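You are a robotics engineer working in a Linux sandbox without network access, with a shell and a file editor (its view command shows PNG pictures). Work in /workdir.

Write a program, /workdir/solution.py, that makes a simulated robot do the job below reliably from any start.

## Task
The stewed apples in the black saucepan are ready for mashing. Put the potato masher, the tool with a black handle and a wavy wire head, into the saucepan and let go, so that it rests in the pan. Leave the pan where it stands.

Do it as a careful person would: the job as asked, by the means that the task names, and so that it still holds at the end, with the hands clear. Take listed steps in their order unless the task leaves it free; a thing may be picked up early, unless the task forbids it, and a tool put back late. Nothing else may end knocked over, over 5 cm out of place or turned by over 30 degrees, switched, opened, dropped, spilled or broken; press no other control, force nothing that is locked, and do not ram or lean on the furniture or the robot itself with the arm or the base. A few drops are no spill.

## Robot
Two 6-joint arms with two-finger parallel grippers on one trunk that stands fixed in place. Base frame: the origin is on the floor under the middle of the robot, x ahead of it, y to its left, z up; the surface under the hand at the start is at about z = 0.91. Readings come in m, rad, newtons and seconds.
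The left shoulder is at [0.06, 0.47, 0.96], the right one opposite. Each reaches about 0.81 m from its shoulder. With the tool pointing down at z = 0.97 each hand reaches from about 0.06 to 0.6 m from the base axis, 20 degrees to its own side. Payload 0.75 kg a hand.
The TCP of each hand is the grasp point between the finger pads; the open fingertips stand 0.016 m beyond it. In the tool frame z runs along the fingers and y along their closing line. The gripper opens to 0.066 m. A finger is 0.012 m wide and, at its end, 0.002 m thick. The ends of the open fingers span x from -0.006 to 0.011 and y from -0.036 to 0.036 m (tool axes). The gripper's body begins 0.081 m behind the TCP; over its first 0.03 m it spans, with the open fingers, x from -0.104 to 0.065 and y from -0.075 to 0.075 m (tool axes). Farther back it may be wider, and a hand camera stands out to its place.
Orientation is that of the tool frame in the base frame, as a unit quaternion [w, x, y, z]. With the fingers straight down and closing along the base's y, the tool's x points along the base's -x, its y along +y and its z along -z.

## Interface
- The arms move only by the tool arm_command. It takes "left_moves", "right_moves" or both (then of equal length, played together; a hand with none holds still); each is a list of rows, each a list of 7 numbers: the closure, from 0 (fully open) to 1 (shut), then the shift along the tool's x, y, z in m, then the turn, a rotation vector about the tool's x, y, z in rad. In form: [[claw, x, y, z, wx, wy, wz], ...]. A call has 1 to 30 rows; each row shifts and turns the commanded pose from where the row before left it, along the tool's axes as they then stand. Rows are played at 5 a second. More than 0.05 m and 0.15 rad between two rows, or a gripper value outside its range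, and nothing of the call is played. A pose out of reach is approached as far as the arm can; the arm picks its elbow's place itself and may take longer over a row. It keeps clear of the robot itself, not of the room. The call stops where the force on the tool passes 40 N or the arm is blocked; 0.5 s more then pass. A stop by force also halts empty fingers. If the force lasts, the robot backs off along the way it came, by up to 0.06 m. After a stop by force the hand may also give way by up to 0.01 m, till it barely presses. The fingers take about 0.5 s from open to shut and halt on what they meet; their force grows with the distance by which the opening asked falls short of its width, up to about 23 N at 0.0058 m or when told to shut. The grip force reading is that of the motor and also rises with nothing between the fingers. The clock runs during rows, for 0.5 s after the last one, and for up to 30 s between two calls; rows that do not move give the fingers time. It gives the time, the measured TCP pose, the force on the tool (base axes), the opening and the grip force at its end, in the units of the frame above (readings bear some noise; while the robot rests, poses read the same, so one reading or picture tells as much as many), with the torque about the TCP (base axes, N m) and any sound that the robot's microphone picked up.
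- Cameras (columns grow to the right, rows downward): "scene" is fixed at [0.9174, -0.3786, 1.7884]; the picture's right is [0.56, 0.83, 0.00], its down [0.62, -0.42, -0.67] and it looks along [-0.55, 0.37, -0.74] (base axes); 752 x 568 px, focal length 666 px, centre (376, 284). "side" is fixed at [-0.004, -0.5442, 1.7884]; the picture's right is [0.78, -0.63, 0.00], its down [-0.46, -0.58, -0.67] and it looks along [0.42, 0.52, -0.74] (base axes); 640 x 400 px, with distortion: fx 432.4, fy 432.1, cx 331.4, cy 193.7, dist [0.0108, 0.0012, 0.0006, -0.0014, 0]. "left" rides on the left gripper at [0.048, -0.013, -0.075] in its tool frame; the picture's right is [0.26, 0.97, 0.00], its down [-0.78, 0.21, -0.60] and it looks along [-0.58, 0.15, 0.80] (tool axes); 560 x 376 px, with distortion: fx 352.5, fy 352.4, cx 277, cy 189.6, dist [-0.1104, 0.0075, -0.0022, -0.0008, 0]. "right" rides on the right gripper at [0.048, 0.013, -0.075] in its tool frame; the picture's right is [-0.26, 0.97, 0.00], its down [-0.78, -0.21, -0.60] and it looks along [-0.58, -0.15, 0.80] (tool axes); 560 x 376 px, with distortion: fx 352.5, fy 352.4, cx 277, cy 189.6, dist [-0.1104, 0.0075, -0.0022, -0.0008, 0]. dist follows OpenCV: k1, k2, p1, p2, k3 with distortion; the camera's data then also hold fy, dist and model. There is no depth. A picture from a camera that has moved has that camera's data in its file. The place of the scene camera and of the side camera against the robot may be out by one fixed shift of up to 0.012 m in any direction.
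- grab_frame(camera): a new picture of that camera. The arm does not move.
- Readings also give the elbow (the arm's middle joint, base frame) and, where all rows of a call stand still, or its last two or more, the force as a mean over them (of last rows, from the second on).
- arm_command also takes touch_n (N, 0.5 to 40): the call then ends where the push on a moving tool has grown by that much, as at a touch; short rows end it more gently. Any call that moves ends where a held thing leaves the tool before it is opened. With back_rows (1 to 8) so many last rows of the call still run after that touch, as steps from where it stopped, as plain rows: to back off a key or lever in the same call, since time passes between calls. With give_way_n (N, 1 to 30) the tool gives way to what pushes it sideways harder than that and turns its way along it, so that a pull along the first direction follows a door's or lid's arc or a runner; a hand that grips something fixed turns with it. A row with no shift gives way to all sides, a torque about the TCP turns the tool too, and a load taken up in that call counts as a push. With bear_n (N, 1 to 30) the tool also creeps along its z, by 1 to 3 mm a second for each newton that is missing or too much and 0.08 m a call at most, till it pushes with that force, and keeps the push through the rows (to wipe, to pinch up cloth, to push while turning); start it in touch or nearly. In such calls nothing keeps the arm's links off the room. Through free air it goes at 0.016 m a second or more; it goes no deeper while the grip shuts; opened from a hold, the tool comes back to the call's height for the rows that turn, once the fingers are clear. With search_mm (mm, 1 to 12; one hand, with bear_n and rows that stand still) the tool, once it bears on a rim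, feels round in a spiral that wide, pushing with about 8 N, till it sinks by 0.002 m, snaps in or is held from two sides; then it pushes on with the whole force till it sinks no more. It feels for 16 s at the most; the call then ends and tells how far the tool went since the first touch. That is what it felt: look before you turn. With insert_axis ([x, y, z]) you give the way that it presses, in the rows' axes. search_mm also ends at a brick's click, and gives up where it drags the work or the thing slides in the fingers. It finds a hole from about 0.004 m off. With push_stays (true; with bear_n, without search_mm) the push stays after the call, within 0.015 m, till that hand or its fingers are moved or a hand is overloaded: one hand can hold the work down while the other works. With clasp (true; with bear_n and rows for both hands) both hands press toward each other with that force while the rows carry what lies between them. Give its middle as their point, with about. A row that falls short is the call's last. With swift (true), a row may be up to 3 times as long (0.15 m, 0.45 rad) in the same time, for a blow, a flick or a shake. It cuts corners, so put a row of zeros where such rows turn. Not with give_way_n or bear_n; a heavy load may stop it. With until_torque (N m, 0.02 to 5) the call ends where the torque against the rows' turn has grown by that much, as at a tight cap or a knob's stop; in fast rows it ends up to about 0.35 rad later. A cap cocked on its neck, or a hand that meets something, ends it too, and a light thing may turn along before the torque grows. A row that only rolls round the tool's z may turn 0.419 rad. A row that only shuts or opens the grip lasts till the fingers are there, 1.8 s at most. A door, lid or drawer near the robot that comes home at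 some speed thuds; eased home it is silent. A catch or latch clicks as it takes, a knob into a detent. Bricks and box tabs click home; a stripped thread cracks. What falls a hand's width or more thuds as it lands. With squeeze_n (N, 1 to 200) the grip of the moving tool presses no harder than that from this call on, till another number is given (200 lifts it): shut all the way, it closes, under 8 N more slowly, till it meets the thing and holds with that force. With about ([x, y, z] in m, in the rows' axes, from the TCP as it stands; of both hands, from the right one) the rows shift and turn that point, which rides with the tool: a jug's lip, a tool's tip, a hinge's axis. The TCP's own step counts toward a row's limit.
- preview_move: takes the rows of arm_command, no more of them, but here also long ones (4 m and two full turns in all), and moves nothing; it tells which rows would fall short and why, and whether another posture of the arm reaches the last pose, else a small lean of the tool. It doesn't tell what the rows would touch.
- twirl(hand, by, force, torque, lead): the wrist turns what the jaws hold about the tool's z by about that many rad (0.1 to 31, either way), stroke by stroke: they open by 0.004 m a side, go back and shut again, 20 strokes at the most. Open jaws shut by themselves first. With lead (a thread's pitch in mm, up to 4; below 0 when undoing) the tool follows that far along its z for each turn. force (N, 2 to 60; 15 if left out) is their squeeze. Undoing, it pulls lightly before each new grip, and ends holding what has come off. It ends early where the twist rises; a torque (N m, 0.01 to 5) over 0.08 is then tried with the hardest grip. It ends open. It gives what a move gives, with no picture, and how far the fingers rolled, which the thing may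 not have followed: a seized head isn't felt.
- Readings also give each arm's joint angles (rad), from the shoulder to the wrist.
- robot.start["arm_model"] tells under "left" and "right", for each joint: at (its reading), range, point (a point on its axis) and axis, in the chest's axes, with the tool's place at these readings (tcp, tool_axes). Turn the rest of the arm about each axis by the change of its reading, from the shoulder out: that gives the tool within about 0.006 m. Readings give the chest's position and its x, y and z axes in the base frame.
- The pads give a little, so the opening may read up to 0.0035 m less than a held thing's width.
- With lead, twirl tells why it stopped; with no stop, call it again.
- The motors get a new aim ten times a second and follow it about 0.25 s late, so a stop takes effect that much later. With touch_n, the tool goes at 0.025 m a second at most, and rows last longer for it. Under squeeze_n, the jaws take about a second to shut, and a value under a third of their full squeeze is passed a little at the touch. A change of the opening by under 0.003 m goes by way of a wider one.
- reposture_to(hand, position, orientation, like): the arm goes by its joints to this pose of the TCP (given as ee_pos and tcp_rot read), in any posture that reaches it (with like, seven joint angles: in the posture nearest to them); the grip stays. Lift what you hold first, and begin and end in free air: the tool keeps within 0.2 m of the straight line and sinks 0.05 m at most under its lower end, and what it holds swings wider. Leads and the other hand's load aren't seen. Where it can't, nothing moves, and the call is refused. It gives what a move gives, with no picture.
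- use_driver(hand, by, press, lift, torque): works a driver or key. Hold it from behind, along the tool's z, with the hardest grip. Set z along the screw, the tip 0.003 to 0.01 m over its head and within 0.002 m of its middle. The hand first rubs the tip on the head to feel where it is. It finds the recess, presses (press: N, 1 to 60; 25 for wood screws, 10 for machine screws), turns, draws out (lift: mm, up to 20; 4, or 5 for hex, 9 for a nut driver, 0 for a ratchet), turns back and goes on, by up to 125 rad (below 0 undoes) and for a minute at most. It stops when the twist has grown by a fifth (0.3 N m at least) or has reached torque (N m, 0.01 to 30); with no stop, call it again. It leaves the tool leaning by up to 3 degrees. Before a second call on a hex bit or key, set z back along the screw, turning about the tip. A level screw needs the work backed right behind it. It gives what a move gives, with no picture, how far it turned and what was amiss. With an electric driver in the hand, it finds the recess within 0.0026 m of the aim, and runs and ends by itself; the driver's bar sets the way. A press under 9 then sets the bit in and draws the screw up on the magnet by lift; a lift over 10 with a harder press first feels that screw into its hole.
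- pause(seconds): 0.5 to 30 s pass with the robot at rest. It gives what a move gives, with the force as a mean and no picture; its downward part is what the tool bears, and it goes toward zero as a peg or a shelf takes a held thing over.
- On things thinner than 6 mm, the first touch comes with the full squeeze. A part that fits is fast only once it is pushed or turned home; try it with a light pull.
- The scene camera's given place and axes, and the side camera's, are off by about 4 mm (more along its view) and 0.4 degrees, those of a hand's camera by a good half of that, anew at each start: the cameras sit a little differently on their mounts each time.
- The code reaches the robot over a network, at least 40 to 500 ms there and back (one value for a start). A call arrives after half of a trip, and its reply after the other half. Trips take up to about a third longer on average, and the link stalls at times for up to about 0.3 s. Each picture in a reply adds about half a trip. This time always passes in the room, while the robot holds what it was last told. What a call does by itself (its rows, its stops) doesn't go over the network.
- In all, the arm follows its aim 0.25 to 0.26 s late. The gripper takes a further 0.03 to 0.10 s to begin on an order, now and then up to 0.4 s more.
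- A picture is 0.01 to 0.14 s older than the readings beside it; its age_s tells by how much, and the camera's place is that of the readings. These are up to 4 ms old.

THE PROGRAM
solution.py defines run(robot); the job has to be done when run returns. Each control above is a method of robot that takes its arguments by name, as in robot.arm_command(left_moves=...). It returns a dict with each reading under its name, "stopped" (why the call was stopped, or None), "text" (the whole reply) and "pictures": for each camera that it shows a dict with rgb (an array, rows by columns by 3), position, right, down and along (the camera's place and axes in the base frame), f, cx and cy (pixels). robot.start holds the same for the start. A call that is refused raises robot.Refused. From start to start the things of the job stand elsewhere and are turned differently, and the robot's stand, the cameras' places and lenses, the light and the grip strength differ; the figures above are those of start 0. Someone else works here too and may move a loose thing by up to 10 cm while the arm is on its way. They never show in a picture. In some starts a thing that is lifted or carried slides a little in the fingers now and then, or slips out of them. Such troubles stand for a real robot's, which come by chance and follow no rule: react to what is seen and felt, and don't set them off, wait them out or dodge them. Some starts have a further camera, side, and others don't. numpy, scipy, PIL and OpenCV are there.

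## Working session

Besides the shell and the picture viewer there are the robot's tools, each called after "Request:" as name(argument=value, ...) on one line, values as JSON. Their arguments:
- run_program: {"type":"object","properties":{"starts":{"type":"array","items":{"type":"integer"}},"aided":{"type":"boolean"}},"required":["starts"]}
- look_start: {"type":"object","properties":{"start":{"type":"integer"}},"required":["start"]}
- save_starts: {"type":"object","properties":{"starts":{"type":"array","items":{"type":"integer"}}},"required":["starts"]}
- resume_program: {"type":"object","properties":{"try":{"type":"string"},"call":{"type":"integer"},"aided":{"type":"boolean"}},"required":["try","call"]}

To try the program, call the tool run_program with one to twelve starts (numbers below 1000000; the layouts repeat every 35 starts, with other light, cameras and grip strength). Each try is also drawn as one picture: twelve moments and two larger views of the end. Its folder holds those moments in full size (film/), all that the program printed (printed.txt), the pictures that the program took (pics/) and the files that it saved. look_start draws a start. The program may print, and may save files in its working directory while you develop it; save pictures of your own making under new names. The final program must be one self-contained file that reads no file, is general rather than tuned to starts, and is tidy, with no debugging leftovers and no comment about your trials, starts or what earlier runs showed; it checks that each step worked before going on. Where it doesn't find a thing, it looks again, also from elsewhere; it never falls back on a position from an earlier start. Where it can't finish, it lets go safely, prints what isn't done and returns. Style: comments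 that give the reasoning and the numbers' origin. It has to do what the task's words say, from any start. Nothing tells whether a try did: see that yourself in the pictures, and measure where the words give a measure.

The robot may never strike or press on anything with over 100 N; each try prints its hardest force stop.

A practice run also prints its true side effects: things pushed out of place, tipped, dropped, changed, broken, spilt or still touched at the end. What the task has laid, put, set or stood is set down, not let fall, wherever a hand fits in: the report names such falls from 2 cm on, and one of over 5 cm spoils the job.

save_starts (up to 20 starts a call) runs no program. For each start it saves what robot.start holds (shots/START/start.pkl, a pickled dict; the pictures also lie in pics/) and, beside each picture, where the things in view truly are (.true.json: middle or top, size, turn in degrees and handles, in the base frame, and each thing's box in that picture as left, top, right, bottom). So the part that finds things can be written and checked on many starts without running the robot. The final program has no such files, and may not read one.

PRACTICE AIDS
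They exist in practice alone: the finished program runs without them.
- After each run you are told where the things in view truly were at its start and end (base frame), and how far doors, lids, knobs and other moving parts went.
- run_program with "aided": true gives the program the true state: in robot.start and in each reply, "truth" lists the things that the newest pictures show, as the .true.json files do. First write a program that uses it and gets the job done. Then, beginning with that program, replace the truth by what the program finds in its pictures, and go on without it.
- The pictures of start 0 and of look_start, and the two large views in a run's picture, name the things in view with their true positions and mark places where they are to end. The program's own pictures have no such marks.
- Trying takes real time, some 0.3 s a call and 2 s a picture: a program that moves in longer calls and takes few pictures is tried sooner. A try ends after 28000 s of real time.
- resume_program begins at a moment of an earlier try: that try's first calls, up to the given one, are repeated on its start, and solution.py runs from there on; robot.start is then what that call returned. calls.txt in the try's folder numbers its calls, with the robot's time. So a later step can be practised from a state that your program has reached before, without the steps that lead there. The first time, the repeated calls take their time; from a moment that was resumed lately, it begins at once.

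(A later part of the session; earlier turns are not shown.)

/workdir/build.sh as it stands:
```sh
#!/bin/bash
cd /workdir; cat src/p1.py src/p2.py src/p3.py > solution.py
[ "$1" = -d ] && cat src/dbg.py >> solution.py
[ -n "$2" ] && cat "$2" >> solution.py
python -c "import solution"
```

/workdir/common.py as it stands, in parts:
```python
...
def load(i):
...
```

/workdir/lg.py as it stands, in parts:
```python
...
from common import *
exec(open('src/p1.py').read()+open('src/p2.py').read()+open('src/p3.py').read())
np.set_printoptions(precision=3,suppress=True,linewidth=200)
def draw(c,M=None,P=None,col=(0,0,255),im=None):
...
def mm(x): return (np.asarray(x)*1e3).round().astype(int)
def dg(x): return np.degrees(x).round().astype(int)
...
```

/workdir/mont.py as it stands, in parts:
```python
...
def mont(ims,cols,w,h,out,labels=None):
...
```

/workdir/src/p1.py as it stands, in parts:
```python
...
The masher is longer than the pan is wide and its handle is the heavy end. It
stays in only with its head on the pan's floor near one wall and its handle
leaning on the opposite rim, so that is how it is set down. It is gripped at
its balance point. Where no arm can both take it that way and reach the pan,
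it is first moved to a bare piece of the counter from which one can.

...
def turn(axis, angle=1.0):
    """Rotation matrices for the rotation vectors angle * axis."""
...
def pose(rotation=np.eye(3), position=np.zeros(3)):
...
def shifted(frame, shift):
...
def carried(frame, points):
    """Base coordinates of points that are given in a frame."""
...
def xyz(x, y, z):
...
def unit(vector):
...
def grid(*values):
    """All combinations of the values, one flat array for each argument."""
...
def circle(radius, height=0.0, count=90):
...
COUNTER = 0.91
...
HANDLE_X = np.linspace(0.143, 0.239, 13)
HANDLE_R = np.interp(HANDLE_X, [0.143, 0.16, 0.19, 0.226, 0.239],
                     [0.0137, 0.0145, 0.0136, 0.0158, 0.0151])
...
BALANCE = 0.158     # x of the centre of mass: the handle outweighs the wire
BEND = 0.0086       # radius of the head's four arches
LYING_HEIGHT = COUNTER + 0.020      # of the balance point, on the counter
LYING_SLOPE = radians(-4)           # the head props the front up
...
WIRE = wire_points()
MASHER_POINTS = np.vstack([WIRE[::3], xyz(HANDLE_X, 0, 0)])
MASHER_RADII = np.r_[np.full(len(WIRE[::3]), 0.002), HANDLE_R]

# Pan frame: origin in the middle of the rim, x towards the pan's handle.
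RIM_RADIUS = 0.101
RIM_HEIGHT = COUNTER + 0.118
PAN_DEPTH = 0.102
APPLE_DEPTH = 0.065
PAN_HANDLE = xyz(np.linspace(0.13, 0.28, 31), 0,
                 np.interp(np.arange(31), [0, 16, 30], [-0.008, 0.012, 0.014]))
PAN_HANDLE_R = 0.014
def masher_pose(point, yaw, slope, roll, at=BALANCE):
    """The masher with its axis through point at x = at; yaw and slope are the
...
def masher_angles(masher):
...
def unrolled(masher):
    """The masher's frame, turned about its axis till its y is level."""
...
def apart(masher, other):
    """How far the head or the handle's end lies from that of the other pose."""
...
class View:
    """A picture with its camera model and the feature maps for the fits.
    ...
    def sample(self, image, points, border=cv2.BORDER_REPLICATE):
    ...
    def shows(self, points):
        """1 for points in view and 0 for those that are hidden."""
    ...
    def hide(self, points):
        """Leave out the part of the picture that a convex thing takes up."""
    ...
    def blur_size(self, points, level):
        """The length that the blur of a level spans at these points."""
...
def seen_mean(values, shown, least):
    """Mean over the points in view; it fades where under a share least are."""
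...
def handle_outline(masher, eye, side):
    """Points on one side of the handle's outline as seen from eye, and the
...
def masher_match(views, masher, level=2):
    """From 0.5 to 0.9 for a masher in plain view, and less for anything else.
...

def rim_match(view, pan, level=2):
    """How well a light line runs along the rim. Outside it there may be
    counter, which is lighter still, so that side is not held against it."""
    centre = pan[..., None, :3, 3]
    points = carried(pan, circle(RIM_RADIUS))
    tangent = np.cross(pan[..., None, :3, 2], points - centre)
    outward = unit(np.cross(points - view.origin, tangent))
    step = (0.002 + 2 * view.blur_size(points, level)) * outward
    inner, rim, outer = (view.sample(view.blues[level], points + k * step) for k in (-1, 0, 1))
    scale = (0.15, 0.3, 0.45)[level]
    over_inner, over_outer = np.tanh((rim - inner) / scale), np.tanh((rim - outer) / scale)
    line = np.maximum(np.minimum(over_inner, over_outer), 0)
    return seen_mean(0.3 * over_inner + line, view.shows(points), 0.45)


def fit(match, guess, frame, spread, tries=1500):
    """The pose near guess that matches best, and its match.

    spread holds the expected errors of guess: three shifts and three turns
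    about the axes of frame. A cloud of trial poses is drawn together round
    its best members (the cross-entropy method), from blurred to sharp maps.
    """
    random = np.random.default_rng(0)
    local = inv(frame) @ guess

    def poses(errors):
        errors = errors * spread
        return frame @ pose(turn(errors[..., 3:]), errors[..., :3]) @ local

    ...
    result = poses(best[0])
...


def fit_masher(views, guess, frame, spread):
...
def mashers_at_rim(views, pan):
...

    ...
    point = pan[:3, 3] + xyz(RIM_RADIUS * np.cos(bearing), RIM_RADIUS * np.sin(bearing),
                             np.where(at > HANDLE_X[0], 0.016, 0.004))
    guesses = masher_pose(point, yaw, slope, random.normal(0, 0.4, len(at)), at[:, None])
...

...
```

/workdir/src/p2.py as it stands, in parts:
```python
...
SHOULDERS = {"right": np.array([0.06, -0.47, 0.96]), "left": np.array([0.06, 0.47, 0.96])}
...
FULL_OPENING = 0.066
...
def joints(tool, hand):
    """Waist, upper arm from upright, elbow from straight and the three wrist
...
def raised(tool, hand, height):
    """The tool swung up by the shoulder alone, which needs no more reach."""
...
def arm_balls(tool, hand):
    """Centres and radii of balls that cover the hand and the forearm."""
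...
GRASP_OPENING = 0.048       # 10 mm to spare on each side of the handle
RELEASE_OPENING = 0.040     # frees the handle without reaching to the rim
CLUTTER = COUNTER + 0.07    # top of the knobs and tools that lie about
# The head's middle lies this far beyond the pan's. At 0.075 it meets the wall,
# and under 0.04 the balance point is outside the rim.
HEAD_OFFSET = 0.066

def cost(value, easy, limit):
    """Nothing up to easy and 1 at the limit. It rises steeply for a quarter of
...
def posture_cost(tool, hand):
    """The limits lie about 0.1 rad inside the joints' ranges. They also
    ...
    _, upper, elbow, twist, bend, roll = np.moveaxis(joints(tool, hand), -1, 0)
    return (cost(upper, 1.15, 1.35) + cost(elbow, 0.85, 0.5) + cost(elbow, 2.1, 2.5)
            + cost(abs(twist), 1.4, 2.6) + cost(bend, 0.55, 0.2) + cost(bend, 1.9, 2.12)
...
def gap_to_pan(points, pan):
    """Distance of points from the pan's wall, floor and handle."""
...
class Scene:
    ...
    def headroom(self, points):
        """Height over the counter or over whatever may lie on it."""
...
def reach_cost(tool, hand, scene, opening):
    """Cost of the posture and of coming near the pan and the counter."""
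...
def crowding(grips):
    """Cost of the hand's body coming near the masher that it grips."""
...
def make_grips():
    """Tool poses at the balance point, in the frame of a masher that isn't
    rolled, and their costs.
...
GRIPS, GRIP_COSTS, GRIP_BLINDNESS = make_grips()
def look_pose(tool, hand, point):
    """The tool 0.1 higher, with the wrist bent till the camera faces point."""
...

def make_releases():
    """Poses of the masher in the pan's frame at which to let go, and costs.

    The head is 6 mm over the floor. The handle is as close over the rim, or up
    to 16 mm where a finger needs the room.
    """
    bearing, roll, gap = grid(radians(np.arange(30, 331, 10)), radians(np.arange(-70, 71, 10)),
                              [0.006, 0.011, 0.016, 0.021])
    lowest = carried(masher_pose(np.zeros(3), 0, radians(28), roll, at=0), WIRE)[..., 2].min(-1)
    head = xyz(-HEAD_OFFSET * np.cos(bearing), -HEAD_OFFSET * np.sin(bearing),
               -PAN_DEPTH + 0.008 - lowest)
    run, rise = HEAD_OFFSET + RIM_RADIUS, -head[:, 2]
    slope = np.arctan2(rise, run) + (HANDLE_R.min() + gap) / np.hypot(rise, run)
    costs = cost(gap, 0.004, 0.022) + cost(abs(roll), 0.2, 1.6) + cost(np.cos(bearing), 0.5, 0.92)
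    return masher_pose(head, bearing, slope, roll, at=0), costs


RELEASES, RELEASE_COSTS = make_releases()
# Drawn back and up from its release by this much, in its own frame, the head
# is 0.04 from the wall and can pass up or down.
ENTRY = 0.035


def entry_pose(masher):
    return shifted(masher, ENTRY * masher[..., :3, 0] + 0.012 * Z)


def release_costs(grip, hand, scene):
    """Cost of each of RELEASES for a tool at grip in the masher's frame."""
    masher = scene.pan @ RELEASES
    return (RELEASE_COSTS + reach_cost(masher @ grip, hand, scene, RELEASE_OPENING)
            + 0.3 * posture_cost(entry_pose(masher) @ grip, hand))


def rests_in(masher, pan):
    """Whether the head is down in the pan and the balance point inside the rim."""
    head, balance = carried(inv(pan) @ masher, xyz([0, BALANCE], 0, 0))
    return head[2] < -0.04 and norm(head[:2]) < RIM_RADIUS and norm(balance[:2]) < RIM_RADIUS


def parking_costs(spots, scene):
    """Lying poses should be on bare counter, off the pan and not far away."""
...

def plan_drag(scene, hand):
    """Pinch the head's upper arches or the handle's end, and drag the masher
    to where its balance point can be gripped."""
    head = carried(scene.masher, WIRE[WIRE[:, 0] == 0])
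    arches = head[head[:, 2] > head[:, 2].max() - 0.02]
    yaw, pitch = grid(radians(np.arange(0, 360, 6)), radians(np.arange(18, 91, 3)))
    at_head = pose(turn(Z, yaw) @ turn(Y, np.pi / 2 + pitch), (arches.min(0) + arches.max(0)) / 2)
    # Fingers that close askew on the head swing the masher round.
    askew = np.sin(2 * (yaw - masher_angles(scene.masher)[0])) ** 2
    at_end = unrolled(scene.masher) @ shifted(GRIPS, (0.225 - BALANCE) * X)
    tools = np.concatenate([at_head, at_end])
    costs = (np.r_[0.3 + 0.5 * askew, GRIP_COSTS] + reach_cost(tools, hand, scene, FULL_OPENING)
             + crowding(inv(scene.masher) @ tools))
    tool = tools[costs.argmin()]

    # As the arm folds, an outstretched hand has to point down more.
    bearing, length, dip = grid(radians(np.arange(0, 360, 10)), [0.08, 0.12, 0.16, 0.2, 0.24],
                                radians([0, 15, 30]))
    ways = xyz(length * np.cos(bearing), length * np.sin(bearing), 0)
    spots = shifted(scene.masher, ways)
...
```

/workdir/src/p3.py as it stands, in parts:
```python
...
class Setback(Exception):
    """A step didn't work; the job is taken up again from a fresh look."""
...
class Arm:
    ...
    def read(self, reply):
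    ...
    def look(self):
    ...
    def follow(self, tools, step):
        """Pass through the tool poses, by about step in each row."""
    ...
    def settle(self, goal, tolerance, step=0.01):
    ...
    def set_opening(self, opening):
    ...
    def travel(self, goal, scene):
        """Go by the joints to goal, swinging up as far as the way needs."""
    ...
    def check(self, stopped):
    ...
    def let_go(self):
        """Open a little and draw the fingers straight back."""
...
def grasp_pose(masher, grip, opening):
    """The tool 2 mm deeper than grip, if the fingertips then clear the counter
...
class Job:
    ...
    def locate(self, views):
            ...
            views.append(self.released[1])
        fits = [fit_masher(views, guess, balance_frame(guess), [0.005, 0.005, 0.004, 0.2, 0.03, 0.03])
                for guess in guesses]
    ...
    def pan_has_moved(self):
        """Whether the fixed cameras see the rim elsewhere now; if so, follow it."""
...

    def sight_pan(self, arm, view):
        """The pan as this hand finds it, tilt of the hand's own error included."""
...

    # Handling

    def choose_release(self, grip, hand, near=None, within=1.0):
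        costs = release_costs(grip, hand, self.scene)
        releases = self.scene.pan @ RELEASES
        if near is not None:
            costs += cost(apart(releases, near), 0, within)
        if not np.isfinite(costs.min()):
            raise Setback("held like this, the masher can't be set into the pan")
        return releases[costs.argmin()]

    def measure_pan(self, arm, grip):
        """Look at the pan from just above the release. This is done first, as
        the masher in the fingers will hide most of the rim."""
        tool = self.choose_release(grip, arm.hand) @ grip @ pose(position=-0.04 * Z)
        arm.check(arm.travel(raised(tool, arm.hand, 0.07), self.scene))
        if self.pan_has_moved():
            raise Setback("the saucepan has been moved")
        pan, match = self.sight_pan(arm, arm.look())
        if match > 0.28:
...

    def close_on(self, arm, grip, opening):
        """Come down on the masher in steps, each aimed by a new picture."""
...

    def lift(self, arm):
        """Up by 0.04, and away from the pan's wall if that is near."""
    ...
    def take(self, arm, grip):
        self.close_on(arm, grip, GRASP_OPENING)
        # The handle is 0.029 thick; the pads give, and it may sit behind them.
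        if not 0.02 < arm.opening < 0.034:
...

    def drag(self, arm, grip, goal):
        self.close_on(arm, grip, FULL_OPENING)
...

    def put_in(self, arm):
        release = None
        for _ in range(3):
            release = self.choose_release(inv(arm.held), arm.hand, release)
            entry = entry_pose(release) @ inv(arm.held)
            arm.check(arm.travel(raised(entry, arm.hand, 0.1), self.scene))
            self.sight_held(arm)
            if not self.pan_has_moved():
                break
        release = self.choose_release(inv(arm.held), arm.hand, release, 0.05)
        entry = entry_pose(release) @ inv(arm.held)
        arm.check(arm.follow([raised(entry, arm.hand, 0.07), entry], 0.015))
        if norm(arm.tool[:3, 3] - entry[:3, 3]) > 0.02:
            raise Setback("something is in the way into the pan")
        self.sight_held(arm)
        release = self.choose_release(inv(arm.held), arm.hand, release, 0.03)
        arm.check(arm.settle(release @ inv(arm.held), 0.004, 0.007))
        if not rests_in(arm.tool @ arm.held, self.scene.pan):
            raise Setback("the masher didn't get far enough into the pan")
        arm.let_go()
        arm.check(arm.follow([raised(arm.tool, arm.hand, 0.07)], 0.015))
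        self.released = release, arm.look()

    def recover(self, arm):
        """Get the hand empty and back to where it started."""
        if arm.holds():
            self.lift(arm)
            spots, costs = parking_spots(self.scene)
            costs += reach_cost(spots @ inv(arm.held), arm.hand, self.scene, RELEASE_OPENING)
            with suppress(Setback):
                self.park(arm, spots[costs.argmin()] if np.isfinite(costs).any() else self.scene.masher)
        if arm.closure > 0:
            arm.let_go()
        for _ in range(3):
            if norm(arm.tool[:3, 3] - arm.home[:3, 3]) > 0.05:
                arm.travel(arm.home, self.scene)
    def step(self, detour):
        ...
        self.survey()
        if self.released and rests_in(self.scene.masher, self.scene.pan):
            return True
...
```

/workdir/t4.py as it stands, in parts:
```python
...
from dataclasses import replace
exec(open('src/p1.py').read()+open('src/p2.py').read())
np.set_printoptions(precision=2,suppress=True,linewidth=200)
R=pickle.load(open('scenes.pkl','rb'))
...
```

```bash
cd /workdir && cp -r src src_bak1 && python - <<'EOF'
import re
def sub(f,a,b,n=1):
    s=open(f).read(); assert s.count(a)>=1,(f,a); open(f,'w').write(s.replace(a,b) if n==0 else s.replace(a,b,n))
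for f in ('src/p1.py','src/p2.py','src/p3.py','lg.py','t4.py'):
    s=open(f).read(); s=s.replace('BALANCE','HOLD').replace('balance_frame','hold_frame'); open(f,'w').write(s)
f='src/p1.py'
sub(f,'''stays in only with its head on the pan's floor near one wall and its handle
leaning on the opposite rim, so that is how it is set down. It is gripped at
its balance point. Where no arm can both take it that way and reach the pan,
it is first moved to a bare piece of the counter from which one can.''','''stays in only with its head down in the apples against one wall and its handle
leaning on the opposite rim, so that is how it is set down. It is held at the
front of its handle, where the fingers end up inside the rim. Where no arm can
both take it so and set it in gently, it is first moved to a bare piece of the
counter from which one can.''')
sub(f,'''HOLD = 0.158     # x of the centre of mass: the handle outweighs the wire
''','''HOLD = 0.158        # x at which it is held: the bulge at the handle's front
BALANCE = 0.18      # x of the centre of mass: the handle outweighs the wire
''')
sub(f,"# of the balance point, on the counter","# of its axis at HOLD, on the counter")
sub(f,'''RIM_RADIUS = 0.101
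RIM_HEIGHT = COUNTER + 0.118
PAN_DEPTH = 0.102
APPLE_DEPTH = 0.065''','''RIM_RADIUS = 0.101
RIM_WIDTH = 0.004
RIM_HEIGHT = COUNTER + 0.112
PAN_DEPTH = 0.091       # down to where the apples bear the head
APPLE_DEPTH = 0.059     # down to their top''')
sub(f,"[-0.008, 0.012, 0.014]","[-0.002, 0.018, 0.02]")
s=open(f).read()
a=s.index('def rim_match');b=s.index('def fit(')
s=s[:a]+'''def rim_match(view, pan, level=2):
    """How well the bare rim stands out against the pan's dark inside."""
    radius = RIM_RADIUS - RIM_WIDTH / 2 * view.on_hand
    points = carried(pan, circle(radius, count=180 if view.on_hand else 90))
    tangent = np.cross(pan[..., None, :3, 2], points - pan[..., None, :3, 3])
    outward = unit(np.cross(points - view.origin, tangent))
    blur = view.blur_size(points, level)
    step = (1.5 * blur if view.on_hand else RIM_WIDTH / 2 + 2 * blur) * outward
    inner, rim, outer = (view.sample(view.blues[level], points + k * step) for k in (-1, 0, 1))
    if view.on_hand:
        # From close by it is a band. Its inner edge counts, by its length in the picture.
        weight = view.shows(points - step) * view.shows(points + step) / blur[..., 0]
        return seen_mean(np.tanh((outer - inner) / 0.8), weight * blur.mean(-2), 0.2)
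    # From afar it is a line, and the counter outside it may be lighter still.
    scale = (0.15, 0.3, 0.45)[level]
    over_inner, over_outer = np.tanh((rim - inner) / scale), np.tanh((rim - outer) / scale)
    line = np.maximum(np.minimum(over_inner, over_outer), 0)
    return seen_mean(0.3 * over_inner + line, view.shows(points), 0.45)


'''+s[b:]
open(f,'w').write(s)
sub(f,"0.016, 0.004))","0.018, 0.005))")
EOF
cat > t8.py <<'EOF'
from lg import *
S=[s for s in pickle.load(open('rims.pkl','rb')) if (s['run'],s['n']) in [('007_start0',38),('007_start22',39),('007_start22',37),('008_start11',41),('008_start2',20)]]
I=[];lab=[];rng=np.random.default_rng(1)
for s in S:
  for k in range(4):
    A=s['arm'];v=View(s['pic'],A['tool'],A['opening']);M=s['fit'][0]
    v.hide(np.vstack([p+.002*o for p,o in (handle_outline(M,v.origin,k) for k in(-1,1))]))
    em=carried(M,[.125,0,.0065])-s['masher']['centre']
    g=pose(position=[*s['pan'],RIM_HEIGHT]+em);e=rng.normal(size=3)*[.006,.006,.003]
    P,m=fit(lambda p,l:rim_match(v,p,l),shifted(g,e),pose(position=A['tool'][:3,3]),[.006,.006,.003,.03,.03,0])
    print(s['run'],s['n'],'%.2f'%m,'guess',mm(e),'pan',mm(P[:3,3]-g[:3,3]),dg(P[:2,2]),'along',mm((P[:2,3]-g[:2,3])@unit(M[:2,0])))
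    if k<2:I.append(draw(s['pic'],None,P,(0,255,0)));lab.append(s['run'][1:3]+'_'+s['run'][9:]+' %.2f'%m)
mont(I,4,490,329,'v/z.png',lab)
EOF
export OMP_NUM_THREADS=1; python t8.py
```

```text
007_start0 38 0.63 guess [2 5 1] pan [ 4 -4  0] [0 1] along 6
007_start0 38 0.63 guess [-8  5  1] pan [ 3 -4 -1] [-1 -1] along 5
007_start0 38 0.63 guess [-3  3  1] pan [ 4 -4  0] [0 1] along 5
007_start0 38 0.61 guess [2 0 2] pan [ 3 -5  1] [0 1] along 5
007_start22 37 0.59 guess [-4 -1 -1] pan [-6 -1 -5] [-1 -1] along 0
007_start22 37 0.57 guess [ 4  0 -1] pan [ 3  3 -5] [ 0 -1] along 2
007_start22 37 0.59 guess [-5 -2  0] pan [-6 -1 -5] [-1 -2] along 0
007_start22 37 0.57 guess [-2  8  3] pan [ 1  4 -2] [ 0 -2] along 4
007_start22 39 0.69 guess [-16 -11  -1] pan [-2  1  1] [-1 -1] along 2
007_start22 39 0.69 guess [-3  1  1] pan [-2  1  1] [-1 -1] along 2
007_start22 39 0.63 guess [13 -7 -1] pan [11 -2 -2] [3 0] along -5
007_start22 39 0.69 guess [12  4  2] pan [-2  1  1] [-1 -1] along 2
008_start11 41 0.66 guess [ -3 -10   1] pan [-3 -1  1] [3 1] along -1
008_start11 41 0.47 guess [ 1 -7 -2] pan [-1 -2 -4] [-2  0] along -2
008_start11 41 0.54 guess [ 0 -6  0] pan [-2 -1  2] [3 0] along -1
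008_start11 41 0.47 guess [ 1  0 -2] pan [-1 -2 -3] [-1  0] along -2
008_start2 20 0.79 guess [4 5 1] pan [ 0 -3 -2] [2 1] along 3
008_start2 20 0.78 guess [-5  4 -2] pan [-1 -4 -1] [2 1] along 4
008_start2 20 0.78 guess [ 5 -6  3] pan [ 0 -4  0] [2 1] along 4
008_start2 20 0.79 guess [ 0 -7 -1] pan [ 0 -4 -2] [2 1] along 4
```

View /workdir/v/z.png

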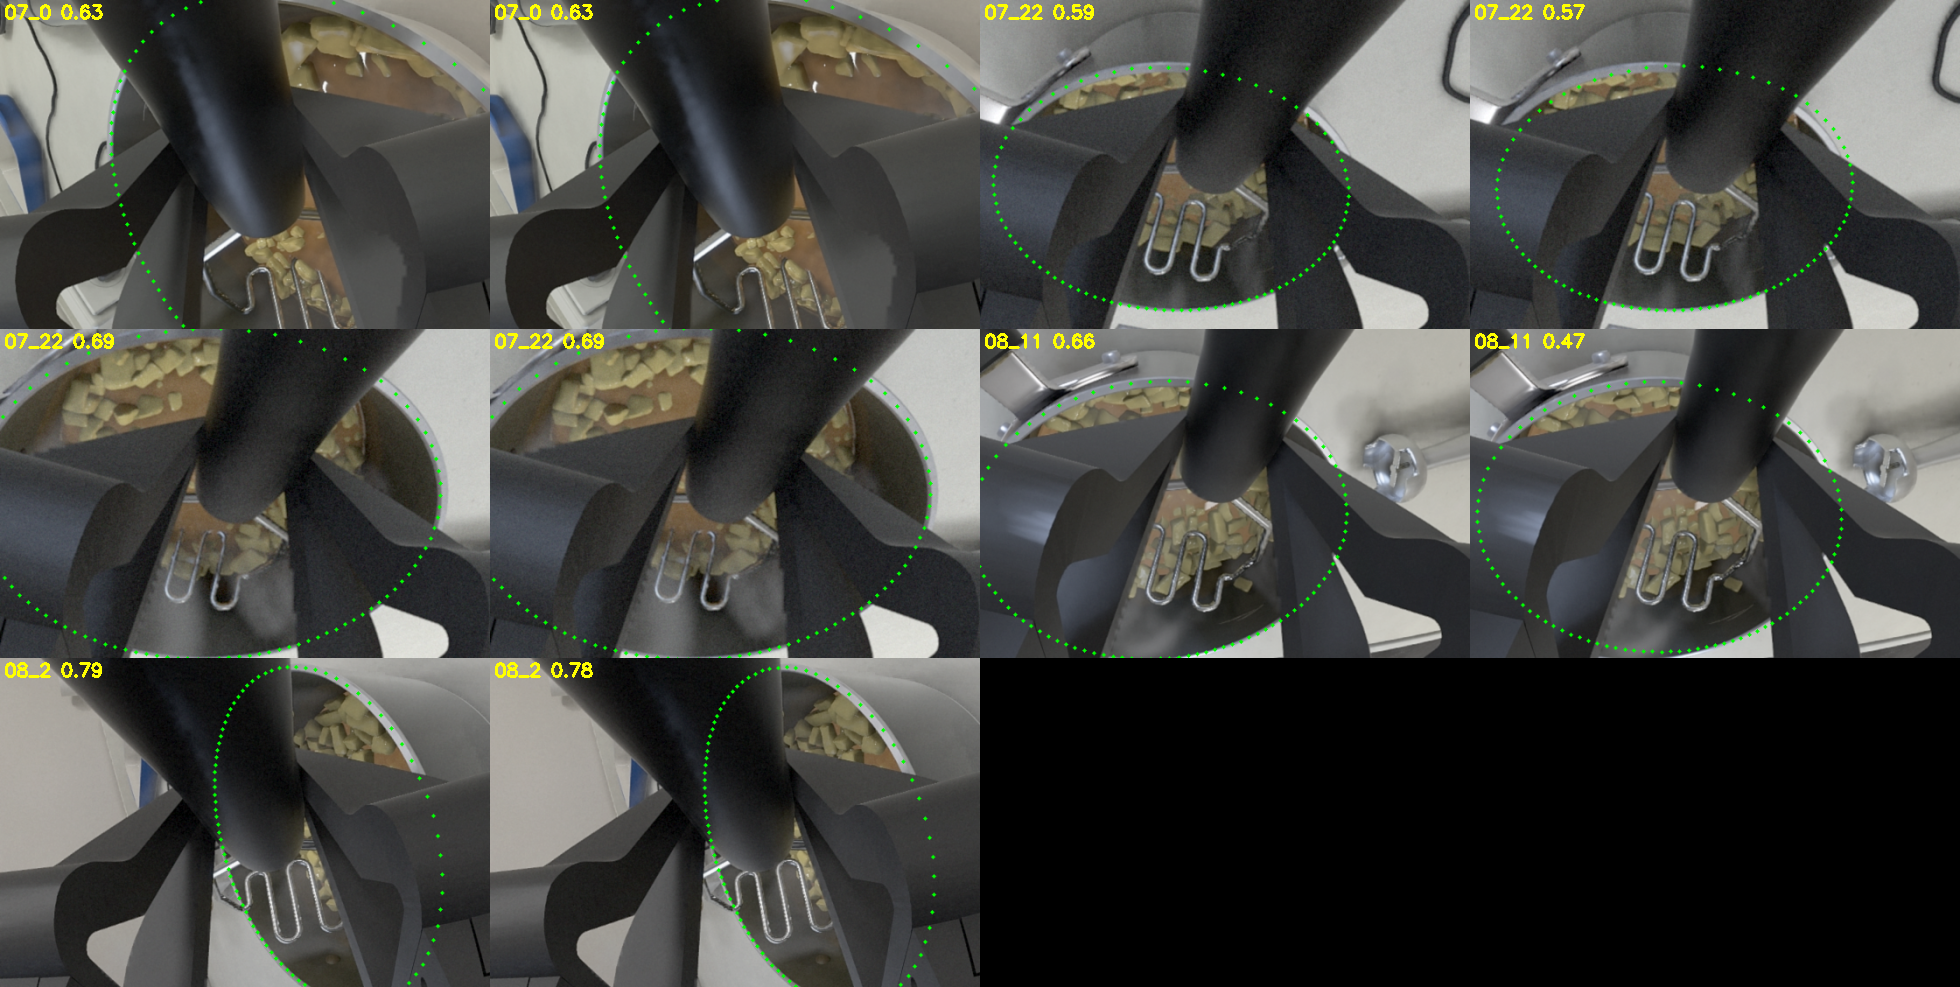

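```bash
cd /workdir && cat > ed.py <<'EOF'
def sub(f,a,b):
    f='src/'+f+'.py';s=open(f).read(); assert s.count(a)==1,(f,s.count(a),a); open(f,'w').write(s.replace(a,b))
def span(f,a,b,new):
    f='src/'+f+'.py';s=open(f).read();i=s.index(a);j=s.index(b,i) if b else len(s);open(f,'w').write(s[:i]+new+s[j:])
EOF
python - <<'EOF'
from ed import *
sub('p2','''# The head's middle lies this far beyond the pan's. At 0.075 it meets the wall,
# and under 0.04 the balance point is outside the rim.
HEAD_OFFSET = 0.066''','''# The head's middle lies this far beyond the pan's. At 0.08 it meets the wall,
# and under 0.062 the centre of mass is outside the rim.
HEAD_OFFSET = 0.078''')
span('p2','def make_releases','def parking_costs','''def make_releases():
    """Poses of the masher in the pan's frame at which to let go, and costs.

    Head and handle are 4 mm over where they come to rest, or the handle more
    where a finger needs the room. With the hand rolled to gain reach, the
    masher rolls off the lower finger, so that is costly.
    """
    bearing, roll, gap = grid(radians(np.arange(30, 331, 10)), radians(np.arange(-60, 61, 10)),
                              [0.004, 0.008, 0.012, 0.017, 0.022])
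    lowest = carried(masher_pose(np.zeros(3), 0, radians(25), roll, at=0), WIRE)[..., 2].min(-1)
    head = xyz(-HEAD_OFFSET * np.cos(bearing), -HEAD_OFFSET * np.sin(bearing),
               -PAN_DEPTH + WIRE_R + 0.004 - lowest)
    run, rise = HEAD_OFFSET + RIM_RADIUS, -head[:, 2]
    slope = np.arctan2(rise, run) + (RIM_WIDTH / 2 + gap + HANDLE_R.min()) / np.hypot(rise, run)
    costs = cost(gap, 0.002, 0.022) + 2 * cost(abs(roll), 0.15, 1.05) + cost(np.cos(bearing), 0.5, 0.92)
    return masher_pose(head, bearing, slope, roll, at=0), costs


RELEASES, RELEASE_COSTS = make_releases()
ENTRY = 0.04        # drawn back by this much, the head can pass down the wall


def drawn_back(masher, way):
    """The masher drawn back along its handle and a third of that up."""
    return shifted(masher, way * (masher[..., :3, 0] + Z / 3))


def release_costs(grip, hand, scene):
    """Cost of each of RELEASES for a tool at grip in the masher's frame."""
    masher = scene.pan @ RELEASES
    return (RELEASE_COSTS + reach_cost(masher @ grip, hand, scene, RELEASE_OPENING)
            + 0.3 * posture_cost(drawn_back(masher, ENTRY) @ grip, hand))


def head_is_in(masher, pan):
    head = (inv(pan) @ masher)[:3, 3]
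    return head[2] < -0.035 and norm(head[:2]) < RIM_RADIUS


def balance_margin(masher, pan):
    """How far inside the rim the masher's centre of mass is."""
    return RIM_RADIUS - norm(carried(inv(pan) @ masher, BALANCE * X)[:2])


''')
sub('p1','MASHER_RADII = np.r_[np.full(len(WIRE[::3]), 0.002), HANDLE_R]','MASHER_RADII = np.r_[np.full(len(WIRE[::3]), WIRE_R), HANDLE_R]')
sub('p1',"BEND = 0.0086 ","WIRE_R = 0.002\nBEND = 0.0086 ")
sub('p2','Tool poses at the balance point, in the frame of','Tool poses at HOLD, in the frame of')
sub('p2','to where its balance point can be gripped','to where it can be gripped at HOLD')
sub('p3','rests_in(self.scene.masher, self.scene.pan)','head_is_in(self.scene.masher, self.scene.pan)')
span('p3','    def sight_pan','    # Handling','''    def sight_pan(self, arm, view, spread):
        """Take the pan to be where this hand finds it, tilted by the hand's own error."""
        pan, match = fit(lambda pan, level: rim_match(view, pan, level), self.scene.pan,
                         pose(position=arm.tool[:3, 3]), spread)
        if match < 0.45:
            raise Setback("the saucepan is not where it was seen")
        self.scene.pan = pan

    def sight_masher(self, arm, spread, least):
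        guess, view = self.scene.masher, arm.look()
        # An outstretched hand's camera looks over the masher from close by.
        if view.shows(carried(guess, xyz(HANDLE_X, 0, 0))).mean() < 0.2:
            return
        masher, match = fit_masher([view], guess, hold_frame(guess), spread)
        # Against the pan the masher stands out less.
        at_pan = gap_to_pan(carried(guess, MASHER_POINTS), self.scene.pan).min() < 0.03
        if match < least * (0.7 if at_pan else 1):
            self.refuted.append(guess)
            raise Setback("the masher is not where it was seen")
        self.scene.masher = masher

    def sight_held(self, arm):
        """Follow the masher as it slides or pivots between the pads. Returns
        the view, less what the handle hides."""
        guess, view = arm.tool @ arm.held, arm.look()
        along = guess[:3, 0]
        normal = unit(np.cross(along, arm.tool[:3, 1]))
        frame = pose(np.c_[along, np.cross(normal, along), normal], arm.tool[:3, 3])
        masher, match = fit_masher([view], guess, frame, [0.006, 0.0015, 0.003, 0.1, 0.08, 0.02])
        if match > masher_match([view], guess) + 0.02:
            arm.held = inv(arm.tool) @ masher
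        sides = [handle_outline(arm.tool @ arm.held, view.origin, side) for side in (-1, 1)]
        view.hide(np.vstack([outline + 0.002 * outward for outline, outward in sides]))
        return view

''')
span('p3','    def choose_release','    def close_on','''    def choose_release(self, grip, hand, near=None, within=1.0):
        costs = release_costs(grip, hand, self.scene)
        if near is not None:
            costs += cost(apart(RELEASES, near), 0, within)
        if not np.isfinite(costs.min()):
            raise Setback("held like this, the masher can't be set into the pan")
        return RELEASES[costs.argmin()]

    def measure_pan(self, arm, grip):
        """Look at the pan from just above the release. This is done first, as
        the masher in the fingers will hide most of the rim."""
        tool = self.scene.pan @ self.choose_release(grip, arm.hand) @ grip @ pose(position=-0.04 * Z)
        arm.check(arm.travel(raised(tool, arm.hand, 0.06), self.scene))
        self.pan_has_moved()
        self.sight_pan(arm, arm.look(), [0.012, 0.012, 0.006, 0.04, 0.04, 0])

''')
span('p3','    def put_in','    def recover','''    def put_in(self, arm):
        def tool_before(way):
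            return self.scene.pan @ drawn_back(release, way) @ inv(arm.held)

        release = None
        for _ in range(3):
            release = self.choose_release(inv(arm.held), arm.hand, release)
            arm.check(arm.travel(raised(tool_before(ENTRY), arm.hand, 0.1), self.scene))
            self.sight_held(arm)
            if not self.pan_has_moved():
                break
        release = self.choose_release(inv(arm.held), arm.hand, release, 0.05)
        entry = tool_before(ENTRY)
        arm.check(arm.follow([raised(entry, arm.hand, 0.07), entry], 0.015))
        if norm(arm.tool[:3, 3] - entry[:3, 3]) > 0.02:
            raise Setback("something is in the way into the pan")
        self.sight_held(arm)
        # On the last stretch the rim shows beside the handle, so that one
        # picture holds both it and the masher.
        for way in (0.016, 0, 0, 0):
            release = self.choose_release(inv(arm.held), arm.hand, release, 0.03)
            arm.check(arm.settle(tool_before(way), 0.004, 0.007))
            view = self.sight_held(arm)
            with suppress(Setback):
                self.sight_pan(arm, view, [0.004, 0.004, 0.002, 0.015, 0.015, 0])
            masher, pan = arm.tool @ arm.held, self.scene.pan
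            if way == 0 and head_is_in(masher, pan) and balance_margin(masher, pan) > 0.011:
                break
        else:
            raise Setback("the masher didn't get far enough into the pan")
        arm.let_go()
        arm.check(arm.follow([raised(arm.tool, arm.hand, 0.07)], 0.015))
        self.released = masher, arm.look()

''')
EOF
cat > t11.py <<'EOF'
from t4 import *
i=int(sys.argv[1]);sc=Scene(*R[i][:3]);h='right';scene=sc
print(carried(sc.masher,[0,0,0]),np.degrees(masher_angles(sc.masher)))
head = carried(scene.masher, WIRE[WIRE[:, 0] == 0])
arches = head[head[:, 2] > head[:, 2].max() - 0.02];p=(arches.min(0) + arches.max(0)) / 2
np.set_printoptions(precision=3)
print(p,norm((p-SHOULDERS[h])[:2]))
for yaw in (6,18,30):
 for pitch in (12,15,18,21,24,27,30):
    t=pose(turn(Z,radians(yaw))@turn(Y,np.pi/2+radians(pitch)),p)[None]
    c,r=arm_balls(t,h)
    print(yaw,pitch,joints(t,h)[0],posture_cost(t,h),(c[...,2]-r).min()-COUNTER,(sc.headroom(c)-r).min(),crowding(inv(sc.masher)@t))
EOF
export OMP_NUM_THREADS=1; sed -i 's/for cams in (\[.scene.,.side.\],\[.scene.\]):/for cams in (["scene","side"],["scene"])[:int(os.environ.get("NC",2))]:/' t1.py; NC=1 python t1.py; cp scenes2.pkl scenes.pkl; python t11.py 32
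```

```text
cams 2 40 
med [19.    2.   -2.32  0.94  3.58  0.11 -3.91  0.02  0.59 -2.84  1.76  0.   16.85] 
std [11.42  0.    5.47  4.34  2.64  0.42  0.72  1.3   0.06  5.27  4.34  0.73  0.87] 
min [  0.     2.   -18.57  -9.67  -3.93  -0.92  -5.32  -2.51   0.48 -16.86  -9.29  -1.5   15.36] 
max [39.    2.    5.46  8.47  7.62  0.85 -2.57  5.47  0.7   8.03  9.06  1.5  18.58]
[35.    2.   -0.53 -0.47  5.86 -0.9  -4.62  1.24  0.44 -0.54 -1.57  1.   16.4 ]
[ 0.81 -0.25  0.94] [15.61 -2.78  0.43]
[ 0.818 -0.257  0.956] 0.7872162208808655
6 12 [ 0.329  1.334  0.352 -1.151  0.241  1.187] [inf] -0.002526696059491629 -0.03644927096869309 [0.]
6 15 [ 0.328  1.349  0.287 -0.829  0.295  0.866] [inf] 0.0026049456761501055 -0.031470451531315544 [0.]
6 18 [ 0.327  1.386  0.181 -0.591  0.387  0.626] [inf] 0.0077918800603946625 -0.02650465604910156 [0.]
6 21 [ 0.326  1.46   0.    -0.421  0.525  0.451] [inf] 0.013019890066634288 -0.021565495422299675 [0.]
6 24 [ 0.325  1.445  0.    -0.369  0.586  0.402] [inf] 0.018274646082836354 -0.016666507546871146 [0.]
6 27 [ 0.323  1.43   0.    -0.326  0.647  0.364] [inf] 0.023541745188013996 -0.011821120208058134 [0.]
6 30 [ 0.321  1.417  0.    -0.29   0.709  0.332] [inf] 0.02880675062963156 -0.007042614275757354 [0.]
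18 12 [ 0.261  1.304  0.412  0.681  0.083 -0.69 ] [inf] -0.002526696059491629 -0.03644927096869309 [0.]
18 15 [ 0.261  1.314  0.358  0.31   0.169 -0.319] [inf] 0.0026049456761501055 -0.031470451531315544 [0.]
18 18 [ 0.261  1.337  0.278  0.186  0.275 -0.196] [inf] 0.0077918800603946625 -0.02650465604910156 [0.]
18 21 [ 0.262  1.393  0.132  0.122  0.415 -0.131] [inf] 0.013019890066634288 -0.021565495422299675 [0.]
18 24 [ 0.262  1.444  0.     0.092  0.548 -0.1  ] [inf] 0.018274646082836354 -0.016666507546871146 [0.]
18 27 [ 0.262  1.43   0.     0.08   0.614 -0.089] [inf] 0.023541745188013996 -0.011821120208058134 [0.]
18 30 [ 0.263  1.416  0.     0.071  0.68  -0.081] [inf] 0.02880675062963156 -0.007042614275757354 [0.]
30 12 [ 0.193  1.381  0.258  1.143  0.356 -1.19 ] [inf] -0.002526696059491629 -0.03644927096869309 [0.]
30 15 [ 0.195  1.411  0.163  0.885  0.415 -0.929] [inf] 0.0026049456761501055 -0.031470451531315544 [0.]
30 18 [ 0.196  1.476  0.     0.661  0.521 -0.698] [inf] 0.0077918800603946625 -0.02650465604910156 [0.]
30 21 [ 0.198  1.46   0.     0.582  0.574 -0.625] [inf] 0.013019890066634288 -0.021565495422299675 [0.]
30 24 [ 0.2    1.445  0.     0.516  0.629 -0.565] [inf] 0.018274646082836354 -0.051725353917163576 [0.]
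30 27 [ 0.203  1.431  0.     0.46   0.686 -0.516] [inf] 0.023541745188013996 -0.046458254811985934 [0.]
30 30 [ 0.205  1.418  0.     0.413  0.743 -0.475] [inf] 0.02880675062963156 -0.04119324937036837 [0.]
```

```bash
cd /workdir && python - <<'EOF'
from ed import *
span('p2','def plan_drag','    # As the arm folds','''def plan_drag(scene, hand):
    """Pinch the head's upper arches or the handle's end, and drag the masher
    to where it can be gripped at HOLD."""
    head = carried(scene.masher, WIRE[WIRE[:, 0] == 0])
    arches = head[head[:, 2] > head[:, 2].max() - 0.012]
    yaw, pitch, short = grid(radians(np.arange(0, 360, 6)), radians(np.arange(18, 91, 3)),
                             [0, 0.006, 0.02])
    at_head = (pose(turn(Z, yaw) @ turn(Y, np.pi / 2 + pitch), (arches.min(0) + arches.max(0)) / 2)
               @ pose(position=xyz(0, 0, -short)))
    # Fingers that close askew on the head swing the masher round. Their tips
    # still get it 6 mm short, and 20 mm short it is worth a closer look.
    askew = np.sin(2 * (yaw - masher_angles(scene.masher)[0])) ** 2
    at_end = unrolled(scene.masher) @ shifted(GRIPS, (0.225 - HOLD) * X)
    tools = np.concatenate([at_head, at_end])
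    costs = (np.r_[0.3 + 0.5 * askew + (short / 0.008) ** 3, GRIP_COSTS]
             + reach_cost(tools, hand, scene, FULL_OPENING) + crowding(inv(scene.masher) @ tools))
    tool = tools[costs.argmin()]

''')
sub('p2','[0.08, 0.12, 0.16, 0.2, 0.24],','np.arange(0.08, 0.3, 0.04),')
sub('p2','cost(elbow, 0.85, 0.5)','2 * cost(elbow, 0.85, 0.38)')
span('p3','    def close_on','    def lift','''    def hover(self, arm, grip):
        """Look at the masher from above the place of this grip."""
        tool = unrolled(self.scene.masher) @ grip
        middle = (tool[:3, 3] + carried(self.scene.masher, 0.125 * X)) / 2
        arm.check(arm.travel(look_pose(tool, arm.hand, middle), self.scene))
        self.sight_masher(arm, [0.014, 0.014, 0.006, 0.2, 0.06, 0.07], 0.4)

    def close_on(self, arm, grip, opening):
        """Come down on the masher, aim by a last picture and shut the fingers."""
        tool = grasp_pose(self.scene.masher, grip, opening)
        arm.check(arm.follow([raised(tool, arm.hand, 0.07), raised(tool, arm.hand, 0.03)], 0.02))
        self.sight_masher(arm, [0.005, 0.005, 0.004, 0.08, 0.03, 0.03], 0.18)
        arm.closure = 1 - opening / FULL_OPENING
        tool = grasp_pose(self.scene.masher, grip, opening)
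        arm.settle(tool, 0.003, 0.005)
        if norm(arm.tool[:3, 3] - tool[:3, 3]) > 0.009:
            raise Setback("the fingers didn't get round the masher")
        arm.check(arm.set_opening(0))

''')
sub('p3','''        self.close_on(arm, grip, GRASP_OPENING)
''','''        self.hover(arm, grip)
        self.close_on(arm, grip, GRASP_OPENING)
''')
span('p3','    def drag','    def park','''    def drag(self, arm, grip):
        self.hover(arm, grip)
        plan = plan_drag(self.scene, arm.hand)      # anew, as millimetres of reach count
        if not np.isfinite(plan.cost):
            raise Setback("the masher is out of reach")
        self.close_on(arm, plan.grip, FULL_OPENING)
        if arm.opening < 0.0005:
            raise Setback("the fingers missed the masher")
        goal = shifted(plan.drag_to, (arm.tool[2, 3] + 0.012 - plan.drag_to[2, 3]) * Z)
        arm.check(arm.follow([shifted(arm.tool, 0.012 * Z), goal, shifted(goal, -0.008 * Z)], 0.01))
        arm.let_go()

''')
EOF
export OMP_NUM_THREADS=1; sed -i 's/i%4)/i%5)/' t4.py; python t4.py | cut -c1-125; ./build.sh -d
```

```text
100 2015
 0 1.7s 1.85 r (-26 -0  1) park [ 0.35 -0.12]  105 -> 0.76 l ( 30 -0  1) rel 0.21 ang [101.  24. -20.] gap 1
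 1 1.2s 1.42 r (-18 -0  1) park [ 0.43 -0.07]  120 -> 0.26 l ( 30 -0  1) rel 0.19 ang [ 96.  24. -20.] gap 1
 2 1.7s 2.71 r ( 22  0 -1) park [ 0.38 -0.12]  105 -> 1.21 l ( 30 -8  1) rel 0.39 ang [105.  24. -20.] gap 1
 3 1.4s 2.68 r (-42  0 -1) park [ 0.35 -0.12]  105 -> 0.79 l ( 30 -8  1) rel 0.33 ang [ 84.  24. -20.] gap 1
 4 1.2s 2.53 r (-42  8 -1) park [ 0.35 -0.1 ]  105 -> 0.03 l ( 30 -0  1) rel 0.01 ang [108.  24. -10.] gap 0
 5 2.2s 0.79 r ( -0 51  1) drag [-0.   -0.01  0.02] [ 0.36 -0.15  0.97] [ 0.53  0.89  0.87  0.32  0.53 -0.41]
 6 1.3s 1.88 l ( 30 16  1) rel 0.27 ang [-150.   25.   10.] gap 1
 7 1.7s 1.56 r (  6 -0  1) park [ 0.4  -0.07]  105 -> 0.37 l ( 30 -0  1) rel 0.35 ang [ 98.  23. -20.] gap 0
 8 1.1s 1.77 r ( 22  8  1) rel 1.55 ang [-66.  28.  40.] gap 3
 9 1.1s 2.71 r ( -2 -8  1) park [ 0.45 -0.07]  105 -> 0.98 l ( 30 -8  1) rel 0.35 ang [104.  24. -20.] gap 1
10 1.3s 2.21 r (-42  0 -1) park [ 0.48 -0.22]  -75 -> 1.15 r ( 30  8  1) rel 0.92 ang [-75.  26.  30.] gap 2
11 1.1s 1.11 r (-42  0 -1) park [ 0.4  -0.05]  135 -> 0.02 l ( 22 -0  1) rel 0.01 ang [-171.   24.    0.] gap 0
12 0.7s 1.41 r (-42  0 -1) park [ 0.48 -0.42]   90 -> 0.29 r ( 30 -0  1) rel 0.28 ang [-92.  24.  20.] gap 0
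13 0.3s 0.91 r ( 22 -0  1) rel 0.78 ang [-177.   23.  -30.] gap 1
14 1.0s 1.96 r ( 22  8  1) rel 1.63 ang [-69.  26.  40.] gap 2
15 0.2s 0.76 r ( 22 -0  1) rel 0.68 ang [180.  23. -30.] gap 1
16 1.0s 2.61 r (-42  0 -1) park [ 0.4 -0.1]  150 -> 0.75 l ( 30  8  1) rel 0.01 ang [170.  24.   0.] gap 0
17 0.9s 1.27 r ( 22  8  1) rel 0.96 ang [-88.  25.  30.] gap 1
18 1.8s 1.38 r (-42  0 -1) park [ 0.38 -0.1 ]  120 -> 0.04 l ( 30 -0  1) rel 0.01 ang [66. 24.  0.] gap 0
19 1.9s 1.76 r ( 30 -8  1) rel 1.53 ang [179.  26. -40.] gap 3
20 1.5s 2.19 r (-42  0 -1) park [ 0.35 -0.12]  105 -> 0.37 l ( 30 -0  1) rel 0.10 ang [ 97.  24. -10.] gap 0
21 0.5s 1.75 r ( 22 -8  1) rel 1.42 ang [180.  26. -40.] gap 3
22 1.4s 1.13 r ( 30 -0  1) park [ 0.38 -0.1 ]  120 -> 0.03 l ( 30 -0  1) rel 0.01 ang [105.  24.   0.] gap 0
23 0.8s 1.78 r (-42  0 -1) park [ 0.4 -0.1]  105 -> 0.40 l ( 30 -0  1) rel 0.01 ang [148.  24.   0.] gap 0
24 1.7s 3.83 r (-50  0 -1) park [ 0.48 -0.27]  -90 -> 0.76 r ( 30 -0  1) rel 0.75 ang [-170.   23.  -30.] gap 1
25 1.3s 1.26 r (-34  0 -1) park [ 0.38 -0.1 ]  120 -> 0.11 l ( 30 -0  1) rel 0.03 ang [-171.   24.   10.] gap 0
26 1.2s 1.05 r (-26 -0  1) park [ 0.35 -0.1 ]  105 -> 0.03 l ( 30 -0  1) rel 0.01 ang [90. 24.  0.] gap 0
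27 1.1s 1.05 r ( 22 -8  1) rel 0.77 ang [-174.   25.  -30.] gap 2
28 1.5s 1.06 r ( -2 -0  1) park [ 0.4  -0.07]  120 -> 0.02 l ( 30 -0  1) rel 0.01 ang [-164.   24.    0.] gap 0
29 1.2s 1.05 r ( 30  8  1) rel 0.82 ang [-75.  26.  30.] gap 2
30 1.5s 2.14 r ( 22  8  1) rel 1.92 ang [-73.  26.  40.] gap 2
31 0.9s 1.10 r (-26 -0  1) park [ 0.4  -0.07]  120 -> 0.02 l ( 30 -0  1) rel 0.01 ang [117.  24.   0.] gap 0
32 1.2s 12.26 r (-72  7 -1) drag [-0.01 -0.01  0.03] [ 0.54 -0.31  0.96] [ 0.26  1.31  0.28  0.14  0.35 -0.16]
33 1.4s 1.76 r ( 30 -8  1) rel 1.53 ang [-176.   26.  -40.] gap 3
34 1.6s 1.70 r ( 30  8  1) rel 1.47 ang [-83.  28.  40.] gap 3
```

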